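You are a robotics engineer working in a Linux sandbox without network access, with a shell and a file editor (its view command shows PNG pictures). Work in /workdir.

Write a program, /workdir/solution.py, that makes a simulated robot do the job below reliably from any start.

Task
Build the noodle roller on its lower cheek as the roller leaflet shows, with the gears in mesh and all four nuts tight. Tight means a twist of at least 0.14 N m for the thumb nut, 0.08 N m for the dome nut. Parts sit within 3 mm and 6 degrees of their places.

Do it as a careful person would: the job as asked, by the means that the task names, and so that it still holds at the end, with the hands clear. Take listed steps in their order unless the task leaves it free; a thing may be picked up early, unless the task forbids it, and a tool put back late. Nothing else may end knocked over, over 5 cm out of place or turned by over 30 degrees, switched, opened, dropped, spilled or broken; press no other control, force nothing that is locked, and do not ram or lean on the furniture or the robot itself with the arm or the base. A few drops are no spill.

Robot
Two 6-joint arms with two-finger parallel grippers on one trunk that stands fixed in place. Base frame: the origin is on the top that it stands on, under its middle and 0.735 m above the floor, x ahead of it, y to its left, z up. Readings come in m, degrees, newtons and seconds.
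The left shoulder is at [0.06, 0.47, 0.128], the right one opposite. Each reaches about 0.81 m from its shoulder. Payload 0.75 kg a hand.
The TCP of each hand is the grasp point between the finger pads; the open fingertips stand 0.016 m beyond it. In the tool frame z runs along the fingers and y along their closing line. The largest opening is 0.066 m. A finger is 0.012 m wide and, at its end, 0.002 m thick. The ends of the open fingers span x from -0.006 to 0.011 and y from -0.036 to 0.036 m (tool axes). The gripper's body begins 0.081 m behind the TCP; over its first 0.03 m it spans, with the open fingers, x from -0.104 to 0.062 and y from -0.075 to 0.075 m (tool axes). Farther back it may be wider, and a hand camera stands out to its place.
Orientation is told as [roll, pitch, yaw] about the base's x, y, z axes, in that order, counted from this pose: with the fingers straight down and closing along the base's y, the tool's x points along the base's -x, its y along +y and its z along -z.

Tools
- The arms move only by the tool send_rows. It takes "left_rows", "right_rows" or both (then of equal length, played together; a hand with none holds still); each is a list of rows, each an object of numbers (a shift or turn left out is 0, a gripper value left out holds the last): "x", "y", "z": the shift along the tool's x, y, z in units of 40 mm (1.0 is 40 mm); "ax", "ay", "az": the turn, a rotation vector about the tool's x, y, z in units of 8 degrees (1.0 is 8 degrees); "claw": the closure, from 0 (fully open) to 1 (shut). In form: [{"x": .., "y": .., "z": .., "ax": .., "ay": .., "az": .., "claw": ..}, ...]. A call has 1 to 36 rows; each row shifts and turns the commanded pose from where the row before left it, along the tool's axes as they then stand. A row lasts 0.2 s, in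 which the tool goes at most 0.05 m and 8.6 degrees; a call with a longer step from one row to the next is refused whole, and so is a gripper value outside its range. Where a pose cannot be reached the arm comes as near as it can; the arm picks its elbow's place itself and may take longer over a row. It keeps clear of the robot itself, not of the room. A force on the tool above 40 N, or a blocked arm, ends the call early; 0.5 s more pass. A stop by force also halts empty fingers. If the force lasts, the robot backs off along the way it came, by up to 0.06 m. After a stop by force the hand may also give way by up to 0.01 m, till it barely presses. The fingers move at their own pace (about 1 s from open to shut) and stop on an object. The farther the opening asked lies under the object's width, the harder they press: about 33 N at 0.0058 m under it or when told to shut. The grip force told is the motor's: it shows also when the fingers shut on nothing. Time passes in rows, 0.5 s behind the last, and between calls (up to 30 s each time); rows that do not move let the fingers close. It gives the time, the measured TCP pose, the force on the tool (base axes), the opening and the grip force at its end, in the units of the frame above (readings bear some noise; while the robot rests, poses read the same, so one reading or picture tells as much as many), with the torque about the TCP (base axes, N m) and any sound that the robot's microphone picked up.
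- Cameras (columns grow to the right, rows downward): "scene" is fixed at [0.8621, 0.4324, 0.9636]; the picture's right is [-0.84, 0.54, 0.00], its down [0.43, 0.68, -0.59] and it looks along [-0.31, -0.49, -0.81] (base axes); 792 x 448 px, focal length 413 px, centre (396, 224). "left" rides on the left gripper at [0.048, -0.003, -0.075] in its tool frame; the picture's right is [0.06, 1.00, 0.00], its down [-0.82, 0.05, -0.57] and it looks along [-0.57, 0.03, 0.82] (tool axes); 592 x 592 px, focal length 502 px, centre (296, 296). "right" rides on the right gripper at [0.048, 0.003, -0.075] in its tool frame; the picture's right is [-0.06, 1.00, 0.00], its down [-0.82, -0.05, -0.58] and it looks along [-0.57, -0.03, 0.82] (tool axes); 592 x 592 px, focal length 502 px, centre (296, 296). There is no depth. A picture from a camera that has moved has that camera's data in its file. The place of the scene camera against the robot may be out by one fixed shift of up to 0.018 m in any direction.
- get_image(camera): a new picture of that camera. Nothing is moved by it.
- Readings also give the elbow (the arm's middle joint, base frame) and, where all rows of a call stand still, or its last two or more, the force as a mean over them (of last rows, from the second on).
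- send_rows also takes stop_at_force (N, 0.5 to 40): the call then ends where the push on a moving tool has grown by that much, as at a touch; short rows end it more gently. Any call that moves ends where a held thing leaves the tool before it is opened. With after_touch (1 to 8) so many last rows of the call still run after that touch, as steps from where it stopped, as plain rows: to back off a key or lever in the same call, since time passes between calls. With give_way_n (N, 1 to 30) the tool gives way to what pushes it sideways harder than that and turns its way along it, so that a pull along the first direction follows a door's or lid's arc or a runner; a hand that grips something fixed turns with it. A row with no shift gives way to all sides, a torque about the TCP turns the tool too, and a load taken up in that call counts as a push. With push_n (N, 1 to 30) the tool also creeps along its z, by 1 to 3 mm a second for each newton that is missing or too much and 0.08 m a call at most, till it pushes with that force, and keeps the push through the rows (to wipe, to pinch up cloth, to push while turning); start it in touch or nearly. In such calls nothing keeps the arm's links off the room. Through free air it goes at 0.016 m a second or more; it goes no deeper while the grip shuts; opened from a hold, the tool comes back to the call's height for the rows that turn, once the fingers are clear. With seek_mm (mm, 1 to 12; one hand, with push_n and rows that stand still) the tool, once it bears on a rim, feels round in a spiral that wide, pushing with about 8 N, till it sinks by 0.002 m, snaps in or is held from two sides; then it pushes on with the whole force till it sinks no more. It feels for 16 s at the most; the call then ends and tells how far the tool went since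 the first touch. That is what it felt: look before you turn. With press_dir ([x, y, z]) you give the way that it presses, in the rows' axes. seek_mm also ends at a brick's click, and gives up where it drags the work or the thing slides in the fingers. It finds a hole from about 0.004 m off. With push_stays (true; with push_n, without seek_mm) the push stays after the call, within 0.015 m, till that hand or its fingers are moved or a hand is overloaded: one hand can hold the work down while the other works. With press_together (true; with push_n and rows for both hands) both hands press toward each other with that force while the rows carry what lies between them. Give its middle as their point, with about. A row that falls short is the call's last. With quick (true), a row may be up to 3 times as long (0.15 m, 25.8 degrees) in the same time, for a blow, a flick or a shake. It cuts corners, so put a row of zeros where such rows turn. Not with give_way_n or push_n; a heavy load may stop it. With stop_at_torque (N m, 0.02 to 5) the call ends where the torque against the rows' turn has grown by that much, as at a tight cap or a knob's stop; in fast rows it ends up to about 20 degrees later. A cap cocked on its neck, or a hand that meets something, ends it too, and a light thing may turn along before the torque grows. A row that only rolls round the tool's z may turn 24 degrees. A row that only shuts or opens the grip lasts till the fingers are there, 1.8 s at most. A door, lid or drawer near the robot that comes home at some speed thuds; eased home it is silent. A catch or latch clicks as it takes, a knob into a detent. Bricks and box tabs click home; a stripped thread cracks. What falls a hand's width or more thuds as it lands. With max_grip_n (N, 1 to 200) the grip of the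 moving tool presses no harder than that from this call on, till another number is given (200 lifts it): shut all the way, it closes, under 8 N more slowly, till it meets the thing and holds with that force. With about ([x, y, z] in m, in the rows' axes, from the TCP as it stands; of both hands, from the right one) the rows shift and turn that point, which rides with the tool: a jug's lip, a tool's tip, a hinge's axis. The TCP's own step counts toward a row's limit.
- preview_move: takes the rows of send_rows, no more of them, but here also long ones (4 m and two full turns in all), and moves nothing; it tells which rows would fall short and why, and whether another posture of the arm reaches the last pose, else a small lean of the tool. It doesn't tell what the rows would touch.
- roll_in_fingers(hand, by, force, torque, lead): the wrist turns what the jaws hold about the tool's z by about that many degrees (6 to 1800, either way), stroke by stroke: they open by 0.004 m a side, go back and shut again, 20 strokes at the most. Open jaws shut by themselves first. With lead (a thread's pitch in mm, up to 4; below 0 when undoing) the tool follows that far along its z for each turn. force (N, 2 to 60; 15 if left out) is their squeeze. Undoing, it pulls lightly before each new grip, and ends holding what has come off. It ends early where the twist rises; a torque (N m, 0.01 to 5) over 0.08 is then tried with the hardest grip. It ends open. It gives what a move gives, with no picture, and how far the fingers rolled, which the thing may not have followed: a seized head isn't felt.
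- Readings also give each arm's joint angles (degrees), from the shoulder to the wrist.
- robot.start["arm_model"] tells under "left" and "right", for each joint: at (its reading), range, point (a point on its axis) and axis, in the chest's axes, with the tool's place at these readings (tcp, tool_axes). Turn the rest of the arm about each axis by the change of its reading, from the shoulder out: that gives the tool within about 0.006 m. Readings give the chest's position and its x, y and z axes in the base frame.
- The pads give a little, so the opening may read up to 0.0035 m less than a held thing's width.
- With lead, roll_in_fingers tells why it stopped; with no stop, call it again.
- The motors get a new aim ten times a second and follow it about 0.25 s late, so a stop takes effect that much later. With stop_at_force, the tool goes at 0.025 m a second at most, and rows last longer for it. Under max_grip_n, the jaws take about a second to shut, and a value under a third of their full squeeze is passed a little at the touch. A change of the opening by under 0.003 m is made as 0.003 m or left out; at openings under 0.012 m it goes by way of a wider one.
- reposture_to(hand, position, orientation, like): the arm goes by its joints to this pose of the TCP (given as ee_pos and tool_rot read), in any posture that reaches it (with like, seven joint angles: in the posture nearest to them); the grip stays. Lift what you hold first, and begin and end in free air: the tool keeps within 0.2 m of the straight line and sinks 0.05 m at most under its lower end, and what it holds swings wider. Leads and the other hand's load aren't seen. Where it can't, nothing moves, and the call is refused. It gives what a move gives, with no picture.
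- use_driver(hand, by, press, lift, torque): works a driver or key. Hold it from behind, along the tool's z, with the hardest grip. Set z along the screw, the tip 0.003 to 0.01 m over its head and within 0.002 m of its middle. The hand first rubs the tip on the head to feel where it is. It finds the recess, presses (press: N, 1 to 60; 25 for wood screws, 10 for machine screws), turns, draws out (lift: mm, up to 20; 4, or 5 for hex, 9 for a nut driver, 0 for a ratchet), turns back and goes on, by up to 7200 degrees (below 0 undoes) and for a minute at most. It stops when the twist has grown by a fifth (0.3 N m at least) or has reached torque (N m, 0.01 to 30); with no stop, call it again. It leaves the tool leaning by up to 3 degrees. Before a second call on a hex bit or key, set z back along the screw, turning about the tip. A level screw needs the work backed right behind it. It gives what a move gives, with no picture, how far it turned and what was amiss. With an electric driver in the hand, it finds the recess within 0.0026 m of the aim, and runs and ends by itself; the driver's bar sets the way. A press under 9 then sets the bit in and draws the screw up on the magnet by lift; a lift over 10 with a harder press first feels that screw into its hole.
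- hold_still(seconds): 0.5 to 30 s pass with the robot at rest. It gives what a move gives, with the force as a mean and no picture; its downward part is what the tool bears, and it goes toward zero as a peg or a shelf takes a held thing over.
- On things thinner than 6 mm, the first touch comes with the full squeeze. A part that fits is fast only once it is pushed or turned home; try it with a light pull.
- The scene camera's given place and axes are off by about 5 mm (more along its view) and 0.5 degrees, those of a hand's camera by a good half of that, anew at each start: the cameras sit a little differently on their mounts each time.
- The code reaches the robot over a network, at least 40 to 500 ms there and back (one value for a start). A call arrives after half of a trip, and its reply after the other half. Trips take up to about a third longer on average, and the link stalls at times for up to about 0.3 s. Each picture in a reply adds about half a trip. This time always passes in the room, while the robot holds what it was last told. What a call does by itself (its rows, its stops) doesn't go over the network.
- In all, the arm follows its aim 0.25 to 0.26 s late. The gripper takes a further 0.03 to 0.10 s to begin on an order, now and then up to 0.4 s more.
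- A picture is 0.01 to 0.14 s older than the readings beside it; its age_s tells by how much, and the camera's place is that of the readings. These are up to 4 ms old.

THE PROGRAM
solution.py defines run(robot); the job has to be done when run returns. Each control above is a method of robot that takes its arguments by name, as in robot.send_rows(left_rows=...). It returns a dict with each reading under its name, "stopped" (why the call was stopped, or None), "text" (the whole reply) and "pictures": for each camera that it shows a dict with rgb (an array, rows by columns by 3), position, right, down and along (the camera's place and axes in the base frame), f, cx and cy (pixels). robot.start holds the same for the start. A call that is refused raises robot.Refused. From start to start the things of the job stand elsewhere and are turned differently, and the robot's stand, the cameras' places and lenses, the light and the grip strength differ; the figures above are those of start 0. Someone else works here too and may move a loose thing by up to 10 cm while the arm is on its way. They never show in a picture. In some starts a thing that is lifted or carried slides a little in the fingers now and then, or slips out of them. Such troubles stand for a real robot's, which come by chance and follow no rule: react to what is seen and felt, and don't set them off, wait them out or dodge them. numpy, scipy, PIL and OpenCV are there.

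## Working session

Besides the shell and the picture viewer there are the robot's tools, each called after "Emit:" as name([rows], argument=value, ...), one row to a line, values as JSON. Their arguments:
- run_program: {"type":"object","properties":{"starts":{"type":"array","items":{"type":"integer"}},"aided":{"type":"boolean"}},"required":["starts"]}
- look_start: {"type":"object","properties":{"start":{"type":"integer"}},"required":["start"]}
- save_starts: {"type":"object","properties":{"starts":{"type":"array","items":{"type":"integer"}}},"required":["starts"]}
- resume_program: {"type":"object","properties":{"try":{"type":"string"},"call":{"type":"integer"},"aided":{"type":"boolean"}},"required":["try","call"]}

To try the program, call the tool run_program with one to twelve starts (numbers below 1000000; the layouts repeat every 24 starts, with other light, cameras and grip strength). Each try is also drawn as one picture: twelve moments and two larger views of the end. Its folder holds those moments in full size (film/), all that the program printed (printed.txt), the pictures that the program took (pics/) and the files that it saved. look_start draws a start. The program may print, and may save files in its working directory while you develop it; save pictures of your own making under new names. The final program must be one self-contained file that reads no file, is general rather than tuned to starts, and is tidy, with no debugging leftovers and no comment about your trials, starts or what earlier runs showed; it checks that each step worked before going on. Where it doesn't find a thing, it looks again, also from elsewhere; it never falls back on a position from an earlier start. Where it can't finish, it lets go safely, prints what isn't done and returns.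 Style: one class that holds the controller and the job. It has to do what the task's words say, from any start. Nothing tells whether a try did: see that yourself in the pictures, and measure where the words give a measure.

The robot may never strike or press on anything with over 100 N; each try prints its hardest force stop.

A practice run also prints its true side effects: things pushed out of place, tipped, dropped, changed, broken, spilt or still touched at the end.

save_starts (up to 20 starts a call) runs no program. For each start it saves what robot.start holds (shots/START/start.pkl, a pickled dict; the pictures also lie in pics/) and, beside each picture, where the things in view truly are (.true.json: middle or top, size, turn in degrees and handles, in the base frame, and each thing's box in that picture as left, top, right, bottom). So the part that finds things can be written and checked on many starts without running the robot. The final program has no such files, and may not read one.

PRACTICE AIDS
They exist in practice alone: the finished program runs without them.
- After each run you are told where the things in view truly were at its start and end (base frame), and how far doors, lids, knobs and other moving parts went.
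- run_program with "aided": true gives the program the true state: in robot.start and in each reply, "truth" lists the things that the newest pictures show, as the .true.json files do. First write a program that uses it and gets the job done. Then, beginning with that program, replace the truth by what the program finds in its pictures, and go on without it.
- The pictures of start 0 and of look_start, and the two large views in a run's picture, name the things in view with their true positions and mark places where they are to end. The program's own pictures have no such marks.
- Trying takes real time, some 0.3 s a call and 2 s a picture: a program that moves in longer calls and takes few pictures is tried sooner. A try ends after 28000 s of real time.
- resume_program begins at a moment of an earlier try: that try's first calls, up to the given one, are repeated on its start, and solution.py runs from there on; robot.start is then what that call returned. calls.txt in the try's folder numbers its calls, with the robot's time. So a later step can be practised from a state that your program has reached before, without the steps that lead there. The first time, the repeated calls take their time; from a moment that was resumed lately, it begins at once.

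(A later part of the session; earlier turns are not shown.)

View /workdir/runs/014_start10/film.png

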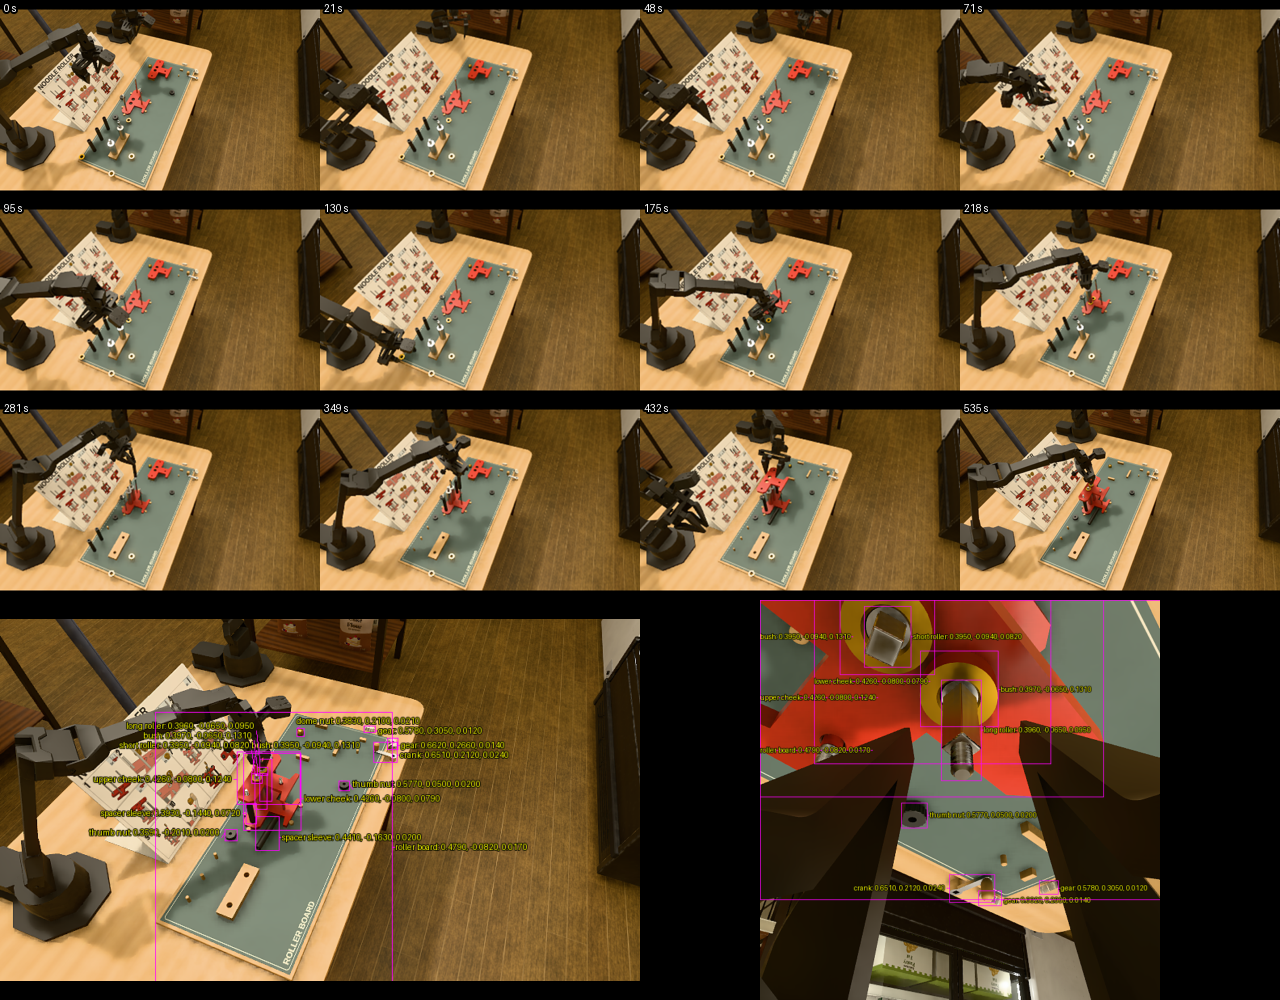

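```bash
cd /workdir && wc -l src/*.py && ls runs | tail -30
```

```text
  256 src/a_geometry.py
  189 src/b_shapes.py
  464 src/c_vision.py
  303 src/d_control.py
   33 src/e_finding.py
   41 src/f_planning.py
   74 src/g_handling.py
 1360 total
004_start0
005_start0
006_start2
006_start3
006_start4
007_start2
008_start2
008_start3
008_start4
009_start0
009_start5
010_start1
010_start10
010_start11
010_start15
010_start19
010_start2
010_start21
010_start22
010_start23
010_start3
010_start4
010_start7
011_start11
011_start13
012_start13
013_start13
014_start10
014_start13
014_start21
```

```bash
cd /workdir && cat src/a_geometry.py src/b_shapes.py
```

```text
"""Builds the noodle roller with two tilted hands, by fitting part models to the hand cameras' pictures.

Poses are 4x4 matrices in metres, angles are degrees. The working frame is the roller board's: its origin
is on the table under the middle of the lower cheek's bush holes, and x points to the cheek's foot.
"""
from types import SimpleNamespace as Record

import cv2
import numpy as np
from scipy.optimize import least_squares
from scipy.spatial.transform import Rotation

MM = 1e-3
HANDS = ("left", "right")
SIDE = {"left": -1, "right": 1}


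# ---------------------------------------------------------------- frames

def shift(x=0.0, y=0.0, z=0.0):
    x, y, z = np.broadcast_arrays(x, y, z)
    pose = np.tile(np.eye(4), x.shape + (1, 1))
    pose[..., 0, 3], pose[..., 1, 3], pose[..., 2, 3] = x, y, z
    return pose


def spin(axis, degrees):
    angle = np.radians(degrees)
    i, j = {"x": (1, 2), "y": (2, 0), "z": (0, 1)}[axis]
    pose = np.zeros(np.shape(angle) + (4, 4)) + np.eye(4)
    pose[..., i, i] = pose[..., j, j] = np.cos(angle)
    pose[..., j, i], pose[..., i, j] = np.sin(angle), -np.sin(angle)
    return pose


def frame(axes, origin):
    pose = np.eye(4)
    pose[:3, :3], pose[:3, 3] = axes, origin
    return pose


def inverse(pose):
    return np.linalg.inv(pose)


def placed(pose, points):
    return np.asarray(points) @ pose[:3, :3].T + pose[:3, 3]


def twist(change):
    """The pose that a rotation vector (radians) and a shift make."""
    return frame(cv2.Rodrigues(np.array(change[:3], float))[0], change[3:])


def untwist(pose):
    return np.r_[Rotation.from_matrix(pose[:3, :3]).as_rotvec(), pose[:3, 3]]


def norm(vectors):
    return np.sqrt((np.asarray(vectors) ** 2).sum(-1))


def unit(vectors):
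    return vectors / np.maximum(norm(vectors), 1e-12)[..., None]


def gap(a, b):
    """Distance and angle between two poses."""
    change = untwist(inverse(a) @ b)
    return norm(change[3:]), np.degrees(norm(change[:3]))


def heading(vector):
    return np.degrees(np.arctan2(vector[..., 1], vector[..., 0]))


def yaw_of(pose):
    return heading(pose[..., :3, 0])


def tilt_of(pose):
    return np.degrees(np.arccos(np.clip(pose[..., 2, 2], -1, 1)))


def wrapped(angle, period=360.0):
    return (angle + period / 2) % period - period / 2


def leaning(azimuth, lean):
    """Fingers down, swung out toward the azimuth; with a positive lean the camera is on the upper side."""
    return spin("z", azimuth) @ spin("y", 180.0 - np.asarray(lean)) @ spin("z", 180.0)


def grid(*ranges):
    return [values.ravel() for values in np.meshgrid(*ranges, indexing="ij")]


# ---------------------------------------------------------------- the arm

UPPER_ARM, FOREARM, HAND_LENGTH, ELBOW_CROOK = 0.30587, 0.3, 0.19975, 11.226
JOINT_LOW = np.array([-110, -70, 27, -125, 16, -171])
JOINT_HIGH = np.array([110, 67, 160, 125, 122, 171])
DEAD_BAND = np.array([0.25, 0.62, 0.48, 0.13, 0.12, 0.3])
SAG = np.array([0, 95, 95, 150, 150, 0])
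STIFFNESS = np.array([1.4, 4.2, 4.1, 0.7, 1.5, 0.28])
STICKY = np.arange(6) < 3
LEAST_MOTION = np.array([0.025, 0.025, 0.035, 0.1, 0.07, 0.2])
PARKED = np.array([0.0, -25, 95, 0, 70, 0])
FULL_OPENING = 0.0662
FINGERTIP = np.array([3.4, 0, 16.5]) * MM


def links(arm, joints):
    """Poses of the elbow, the wrist and the tool in the base frame for six joint angles."""
    q = np.moveaxis(np.asarray(joints, float), -1, 0)
    side = SIDE[arm.hand]
    elbow = shift(*arm.shoulder) @ spin("z", side * q[0]) @ spin("y", q[1] + ELBOW_CROOK) @ shift(z=UPPER_ARM)
    wrist = elbow @ spin("y", q[2] - ELBOW_CROOK) @ shift(z=FOREARM) @ spin("z", side * q[3]) @ spin("y", q[4])
    return elbow, wrist, wrist @ spin("z", side * q[5]) @ shift(z=HAND_LENGTH)


def forward(arm, joints):
    return links(arm, joints)[2]


def jacobian(arm, joints, point=(0, 0, 0)):
    """Turn (radians) and shift of a point of the tool for a degree of each joint, in the base frame."""
    elbow, wrist, tool = links(arm, joints)
    side = SIDE[arm.hand]
    axes = np.array([(0, 0, side), elbow[:3, 1], elbow[:3, 1], side * unit(wrist[:3, 3] - elbow[:3, 3]),
                     wrist[:3, 1], side * tool[:3, 2]])
    levers = placed(tool, point) - ([arm.shoulder] * 2 + [elbow[:3, 3]] + [wrist[:3, 3]] * 3)
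    return np.radians(np.c_[axes, np.cross(axes, levers)].T)


def backward(arm, pose):
    """Joint angles for tool poses in the base frame; out of reach, the elbow comes out straight."""
    side = SIDE[arm.hand]
    wrist = pose[..., :3, 3] - HAND_LENGTH * pose[..., :3, 2] - arm.shoulder
    bend = np.arccos(np.clip((norm(wrist) ** 2 - UPPER_ARM ** 2 - FOREARM ** 2) / (2 * UPPER_ARM * FOREARM), -1, 1))
    lift = np.arctan2(norm(wrist[..., :2]), wrist[..., 2])
    lift = np.degrees(lift - np.arctan2(FOREARM * np.sin(bend), UPPER_ARM + FOREARM * np.cos(bend)))
    swing, bend = heading(wrist), np.degrees(bend)
    rest = np.swapaxes(spin("z", swing) @ spin("y", lift + bend), -1, -2) @ pose
    roll = np.degrees(np.arctan2(rest[..., 2, 1], -rest[..., 2, 0]))
    return np.stack([side * swing, lift - ELBOW_CROOK, bend + ELBOW_CROOK, side * heading(rest[..., :3, 2]),
                     tilt_of(rest), side * roll], -1)


def joint_margin(joints):
    return np.minimum(joints - JOINT_LOW, JOINT_HIGH - joints).min(-1)


def box_points(low, high, spacing=11):
    """Points over the faces of a box; all in mm."""
    ranges = [np.linspace(a, b, 2 + int((b - a) / spacing)) for a, b in zip(low, high)]
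    points = np.stack(grid(*ranges), 1)
    return points[((points == low) | (points == high)).any(1)]


def finger_points():
    """Points over the finger on the +y side of shut jaws, in mm from its tip."""
    points = []
    for back in (0, 3, 6, 10, 15, 21, 28, 37, 48, 59, 69, 80):
        half = 5 + 0.22 * back + 0.0014 * back ** 2 if back < 75 else 20
        for x in np.linspace(-half, half, 3 + int(half / 7)):
            points += [(x, y, -back) for y in (0, min(1 + 0.44 * back, 23))]
    return np.array(points)


FINGER = FINGERTIP + finger_points() * MM
HAND_BODY = np.vstack([
    box_points((-16, -75, -101), (19, 75, -76)),
    box_points((19, -35, -106), (35, 35, -95)),
    box_points((-26, -30, -215), (26, 30, -101), 15),
    box_points((-68, -17, -135), (-26, 17, -108), 14),
    placed(shift(-85, 0, -105) @ spin("y", 25), box_points((-20, -27, -13), (20, 27, 13))),
    placed(shift(52.5, 0, -84) @ spin("y", -35), box_points((-8, -11, -8), (8, 11, 8))),
]) * MM
HAND_MARGIN = np.r_[np.tile(np.clip(0.05 * (FINGERTIP[2] - FINGER[:, 2]), 0, 3 * MM), 2), [4 * MM] * len(HAND_BODY)]


def hand_points(opening):
    finger = FINGER + (0, opening / 2, 0)
    return np.vstack([finger, finger * (1, -1, 1), HAND_BODY])


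# ---------------------------------------------------------------- solids

def block(low, high):
    """A box between two corners given in mm."""
    low, high = np.array(low) * MM, np.array(high) * MM
    return Record(pose=shift(*(low + high) / 2), half=(high - low) / 2, round=False)


def drum(radius, bottom, top, x=0, y=0):
    """An upright cylinder given in mm."""
    return Record(pose=shift(x * MM, y * MM, (bottom + top) * MM / 2),
                  half=np.array([radius, radius, (top - bottom) / 2]) * MM, round=True)


def solids_at(pose, solids):
    return [Record(pose=pose @ solid.pose, half=solid.half, round=solid.round) for solid in solids]


def distances(points, solid):
    local = np.abs((points - solid.pose[:3, 3]) @ solid.pose[:3, :3])
    if solid.round:
        beyond = np.stack([np.hypot(local[..., 0], local[..., 1]), local[..., 2]], -1) - solid.half[1:]
    else:
        beyond = local - solid.half
    return norm(np.maximum(beyond, 0)) + np.minimum(beyond.max(-1), 0)


def clearance(points, margins, solids, enough=0.015):
    """The least room that balls round the points have to the table and the solids."""
    room = min(enough, (points[:, 2] - margins).min())
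    if not solids:
        return room
    poses = np.array([solid.pose for solid in solids])
    extent = (np.abs(poses[:, :3, :3]) @ np.array([solid.half for solid in solids])[..., None])[..., 0]
    extent += enough + np.max(margins)
    near = ((poses[:, :3, 3] + extent > points.min(0)) & (poses[:, :3, 3] - extent < points.max(0))).all(1)
    for index in np.flatnonzero(near):
        room = min(room, (distances(points, solids[index]) - margins).min())
    return room


def hidden(points, eye, solids, skin=0.3 * MM):
    """Which points the solids hide from the eye."""
    if not solids or not len(points):
        return np.zeros(len(points), bool)
    poses = np.array([solid.pose for solid in solids])
    half = np.array([solid.half for solid in solids])[:, None] - skin
    rounded = np.array([solid.round for solid in solids])[:, None]
    start = (points - poses[:, None, :3, 3]) @ poses[:, :3, :3]
    ray = (eye - points) @ poses[:, :3, :3] + 1e-12
    first, second = (-half - start) / ray, (half - start) / ray
    enter, leave = np.minimum(first, second).max(-1), np.maximum(first, second).min(-1)
    a = (ray[..., :2] ** 2).sum(-1)
    b = (ray[..., :2] * start[..., :2]).sum(-1)
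    root = np.sqrt(np.maximum(b * b - a * ((start[..., :2] ** 2).sum(-1) - half[..., 0] ** 2), 0))
    enter = np.where(rounded, np.maximum(enter, (-b - root) / a), enter)
    leave = np.where(rounded, np.minimum(leave, (root - b) / a), leave)
    return (np.minimum(leave, 1) > np.maximum(enter, 0)).any(0)


def arm_solids(arm, joints):
    """Rough solids round an arm, in the base frame."""
    elbow, _, tool = links(arm, joints)
    half = arm.width / MM / 2
    hand = [block((-7, -half - 9, 0), (13, half + 9, 17)), block((-14, -half - 19, -25), (20, half + 19, 0)),
            block((-25, -half - 24, -76), (30, half + 24, -25)), block((-16, -75, -101), (35, 75, -76)),
            block((-106, -28, -135), (0, 28, -88)), block((35, -12, -100), (64, 12, -73)),
            block((-28, -32, -220), (28, 32, -101))]
    return solids_at(tool, hand) + solids_at(elbow @ spin("y", joints[2] - ELBOW_CROOK), [drum(40, -30, 300)])


# ---------------------------------------------------------------- the kit (mm)

def circle(radius, x=0, y=0, count=40):
    angle = np.linspace(0, 2 * np.pi, count, endpoint=False)
    return np.c_[x + radius * np.cos(angle), y + radius * np.sin(angle)]


def rectangle(x0, x1, y0, y1):
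    return np.array([(x0, y0), (x1, y0), (x1, y1), (x0, y1)], float)


def square(side):
    return rectangle(-side / 2, side / 2, -side / 2, side / 2)


def edge(a, b, face, other_face, sharp, spacing):
    """Samples of an edge: place, direction, both faces' normals, whether it is a crease, length."""
    length = norm(b - a)
    count = max(1, round(length / spacing))
    return [np.r_[(a + (b - a) * (k + 0.5) / count) * MM, unit(b - a), face, other_face, sharp, length * MM / count]
            for k in range(count)]


def loft(levels, spacing=1.6, ends=(True, True)):
    """Edges of a body through anticlockwise outlines, each given with its height."""
    rings = [np.c_[outline, np.full(len(outline), height)] for outline, height in levels]
    walls = [unit(np.cross(np.roll(low + high, -1, 0) - low - high, high - low)) for low, high in zip(rings, rings[1:])]
    up = np.tile([0.0, 0, 1], (len(rings[0]), 1))
    faces = [-up] + walls + [up]
    samples = []
    for k, ring in enumerate(rings):
        wanted = ends[0] if k == 0 else ends[1] or k < len(walls)
        for i, corner in enumerate(ring):
            if wanted:
                below, above = faces[k][i], faces[k + 1][i]
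                samples += edge(corner, ring[(i + 1) % len(ring)], below, above, below @ above < 0.5, spacing)
            if k < len(walls):
                before, after = walls[k][i - 1], walls[k][i]
                samples += edge(corner, rings[k + 1][i], before, after, before @ after < 0.1, spacing)
    return samples


def prism(outline, bottom, top, **options):
    return loft([(outline, bottom), (outline, top)], **options)


def mouth(outline, height, facing, spacing=1.6):
    """Edges of a hole's rim in a face that looks up (1) or down (-1)."""
    ring, face = np.c_[outline, np.full(len(outline), height)][::-1], (0, 0, facing)
    return [sample for a, b in zip(ring, np.roll(ring, -1, 0)) for sample in edge(a, b, face, face, True, spacing)]


def turned(profile, x=0, y=0, count=40, **options):
    """Edges of a round body, from its radii and their heights."""
    return loft([(circle(radius, x, y, count), height) for radius, height in profile], **options)


def gear_outline():
    tooth = [(11.55, -10.1), (14.85, -6), (16.7, -2.1), (16.7, 2.1), (14.85, 6), (11.55, 10.1)]
    return np.array([(radius * np.cos(angle), radius * np.sin(angle)) for middle in range(0, 360, 30)
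                     for radius, offset in tooth for angle in [np.radians(middle + offset)]])


def shape(edges, solids, period=0, middle=None):
    """A model; it looks the same again when turned about its z by the period (0: by any angle)."""
    edges = np.array(edges)
    _, spread_out = np.unique(np.round(edges[:, :3] / (5 * MM)), axis=0, return_index=True)
    middle = (edges[:, :3].min(0) + edges[:, :3].max(0)) / 2 if middle is None else np.array(middle) * MM
    return Record(edges=edges, points=edges[spread_out, :3], solids=solids, period=period, middle=middle,
                  radius=norm(edges[:, :3] - middle).max())


def roller_shape(square_top, thread_top=None):
    edges = (turned([(4.9, 0), (6, 1.1), (6, 13)], count=24) + prism(circle(14), 13, 103.4, spacing=3)
             + prism(circle(6, count=24), 103.4, 123)
             + loft([(square(7.7), 123), (square(7.7), square_top - 0.5), (square(6.8), square_top)]))
    solids = [drum(6, 1, 13), drum(14, 13, 103.4), drum(6, 103.4, 123),
              block((-3.8, -3.8, 123), (3.8, 3.8, square_top - 0.5))]
    if thread_top:
        edges += turned([(2.85, square_top), (2.85, thread_top - 1.2), (1.7, thread_top)], count=16)
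        solids.append(drum(2.85, square_top, thread_top - 0.8))
    return shape(edges, solids, 90)


BOARD_TOP = 12 * MM
RODS = [(0, 64), (0, -64), (58, 0)]
LONG_AXLE, SHORT_AXLE = AXLES = [(0, 14.6), (0, -14.6)]
CHEEK_SIDE = [(86, 46), (76, 46), (70, 21), (24, 21), (24, 72), (14, 82), (-14, 82), (-24, 72)]
CHEEK_OUTLINE = np.array(CHEEK_SIDE + [(x, -y) for x, y in CHEEK_SIDE[::-1]], float)
CHEEK_SOLIDS = [block((-24, -72, 0), (24, 72, 10)), block((-14, -82, 0), (14, 82, 10)),
                block((24, -21, 0), (76, 21, 10)), block((76, -46, 0), (86, 46, 10))]
CHEEK_EDGES = prism(CHEEK_OUTLINE, 0, 10, spacing=2.5, ends=(False, True))
BUSH_HOLES = [sample for axle in AXLES for sample in mouth(circle(9.77, *axle, 24), 10, 1)]

SHAPES = {
    "lower cheek": shape(
        CHEEK_EDGES + BUSH_HOLES, CHEEK_SOLIDS + [drum(4, 10, 132, *rod) for rod in RODS], 360),
    "upper cheek": shape(
        CHEEK_EDGES + BUSH_HOLES + [sample for rod in RODS for sample in mouth(circle(5.15, *rod, 16), 10, 1)],
        CHEEK_SOLIDS, 360, (17, 0, 5)),
    "bush": shape(
        prism(circle(12.53), 9, 16) + turned([(8, 0), (8.9, 0.9), (8.9, 9)])
        + mouth(circle(7.1, count=24), 16, 1) + mouth(circle(6.7, count=24), 0, -1),
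        [drum(12.5, 9, 16), drum(8.9, 0.7, 9)]),
    "thumb nut": shape(
        prism(circle(13.5), 4, 15) + prism(circle(8, count=24), 0, 4)
        + mouth(circle(4.35, count=16), 15, 1) + mouth(circle(4.9, count=16), 0, -1),
        [drum(13.5, 4, 15), drum(8, 0, 4)]),
    "dome nut": shape(
        prism(circle(10.8), 0.4, 11.4) + turned([(10.4, 11.4), (8.4, 16), (4.3, 19.1)], ends=(False, True))
        + mouth(circle(3.8, count=16), 0, -1), [drum(10.8, 0.4, 11.4), drum(8.4, 11.4, 16), drum(4.3, 16, 19)]),
    "gear": shape(
        prism(gear_outline(), 0, 10) + mouth(square(8.35), 10, 1) + mouth(square(8.35), 0, -1),
        [drum(11.6, 0, 10)] + [solid for angle in range(0, 180, 30)
                               for solid in solids_at(spin("z", angle), [block((-15.3, -1.7, 0), (15.3, 1.7, 10))])], 90),
    "crank": shape(
        prism(circle(9.5), 0, 16) + prism(rectangle(0, 60, -5.55, 5.55), 11.6, 15.6)
        + turned([(4.6, 16), (8.1, 21), (8.1, 42), (4.6, 46.2)], 55)
        + mouth(square(8.4), 16, 1) + mouth(square(8.4), 0, -1),
        [drum(9.5, 0, 16), block((7, -5.5, 11.6), (60, 5.5, 15.6)), drum(8, 21, 42, 55), drum(4.6, 16, 46, 55)],
        360, (18, 0, 13)),
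    "sleeve": shape(
        prism(circle(7.95, count=32), 0, 99, spacing=3) + mouth(circle(4.55, count=16), 99, 1)
        + mouth(circle(4.55, count=16), 0, -1), [drum(8, 0, 99)]),
    "short roller": roller_shape(134),
    "long roller": roller_shape(149, 159),
}
ROD_TIP = shape(turned([(3.9, -14), (3.9, -1.2), (2.7, 0)], count=24, ends=(False, True)), [drum(3.9, -14, -1.2)])
LEAFLET = shape(mouth(rectangle(-297, 0, -210, 210), 0, 1, spacing=8), [block((-297, -210, -4), (0, 210, 0))])
LEAFLET_SLOPE = 60.0
BOARD_LINE = np.array(mouth(rectangle(-65.5, 236.2, -365.7, 366.2), 11.75, 1, spacing=5))
BOARD = block((-80, -380, 0), (250, 380, 12))
FIXTURES = [BOARD, block((40, -312, 12), (80, -188, 32)), drum(4, 12, 29, 169, 275),
            block((160, 323, 12), (180, 335, 24)), block((10, 182, 12), (50, 198, 26)),
            block((10, 332, 12), (50, 348, 26)), block((101, 235, 12), (115, 295, 26)),
            *[drum(5.5, 12, 24, x, side * y) for x, y in ((91.5, 30), (-30, 50), (0, 88)) for side in (-1, 1)]]
KIT_PLACES = [("lower cheek", (0, 0, 12)), ("upper cheek", (30, 265, 26)), ("long roller", (60, -210, 14.3)),
              ("short roller", (60, -290, 14.3)), ("sleeve", (-35, -190, 12)), ("sleeve", (-35, -250, 12)),
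              ("sleeve", (-35, -310, 12))]


# ---------------------------------------------------------------- grips and seats (mm)

AZIMUTHS, LEANS = np.meshgrid(np.arange(0, 360, 10), np.arange(-180, 180, 3), indexing="ij")


def grip_site(width, low, high, x=0, y=0, beyond=5, every=10, first=0, cost=0.0):
    """Tool poses in a part's frame that take an upright band of it, for each azimuth and lean."""
    sine, cosine = np.sin(np.radians(LEANS)), np.cos(np.radians(LEANS))
    height = np.where(cosine > 0.4, low + 1 + 5 * np.abs(sine), (low + high) / 2 - 4 * cosine)
    tools = (shift(x * MM, y * MM) @ spin("z", AZIMUTHS) @ shift(beyond * sine * MM, 0, height * MM)
             @ leaning(0, LEANS) @ shift(*-FINGERTIP))
    return Record(width=width * MM, tools=tools, centre=np.array([x, y, (low + high) / 2]) * MM,
                  cost=np.where((AZIMUTHS - first) % every, np.inf, cost))


GRIP_SITES = {
    "bush": [grip_site(25, 9, 16), grip_site(25, 11, 16, beyond=1, cost=4)],
    "thumb nut": [grip_site(27, 3, 15), grip_site(27, 8, 15, beyond=3, cost=4)],
    "dome nut": [grip_site(21.5, 1, 11.4), grip_site(21.5, 5, 11.4, beyond=3, cost=4)],
    "gear": [grip_site(33.4, 1, 10, every=30), grip_site(33.4, 4, 10, beyond=3, every=30, cost=4)],
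    "sleeve": [grip_site(16, 79, 99, beyond=11)],
    "short roller": [grip_site(12, 104, 123, beyond=9)],
    "long roller": [grip_site(12, 104, 123, beyond=9)],
    "crank": [grip_site(19, 2, 16, beyond=7), grip_site(16.2, 23, 42, x=55, beyond=9, cost=3)],
    "upper cheek": ([grip_site(42, -4, 10, x=x, every=180, cost=(x - 17) / 4) for x in (32, 37, 44, 52)]
                    + [grip_site(48, -4, 10, y=side * y, every=180, first=90, cost=y / 4)
                       for side in (-1, 1) for y in (29, 34, 41, 50)]),
}


def seat(kind, place, height, depth, yaw=0):
    """Where a part ends, and how far above that it first meets the others."""
    return Record(kind=kind, pose=shift(*np.array([*place, height]) * MM) @ spin("z", yaw), depth=depth * MM)


SEATS = [
    *[seat("bush", axle, 13, 9) for axle in AXLES],
    seat("short roller", SHORT_AXLE, 16, 13, yaw=15), seat("long roller", LONG_AXLE, 16, 13),
    *[seat("sleeve", rod, 22, 122) for rod in RODS],
    seat("upper cheek", (0, 0), 121, 54),
    seat("bush", SHORT_AXLE, 122, 28), seat("bush", LONG_AXLE, 122, 53),
    *[seat("thumb nut", rod, 131, 13) for rod in RODS],
    seat("gear", SHORT_AXLE, 139, 11, yaw=15), seat("gear", LONG_AXLE, 139, 36),
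    seat("crank", LONG_AXLE, 149, 26, yaw=180),
    seat("dome nut", LONG_AXLE, 165, 10),
]
```

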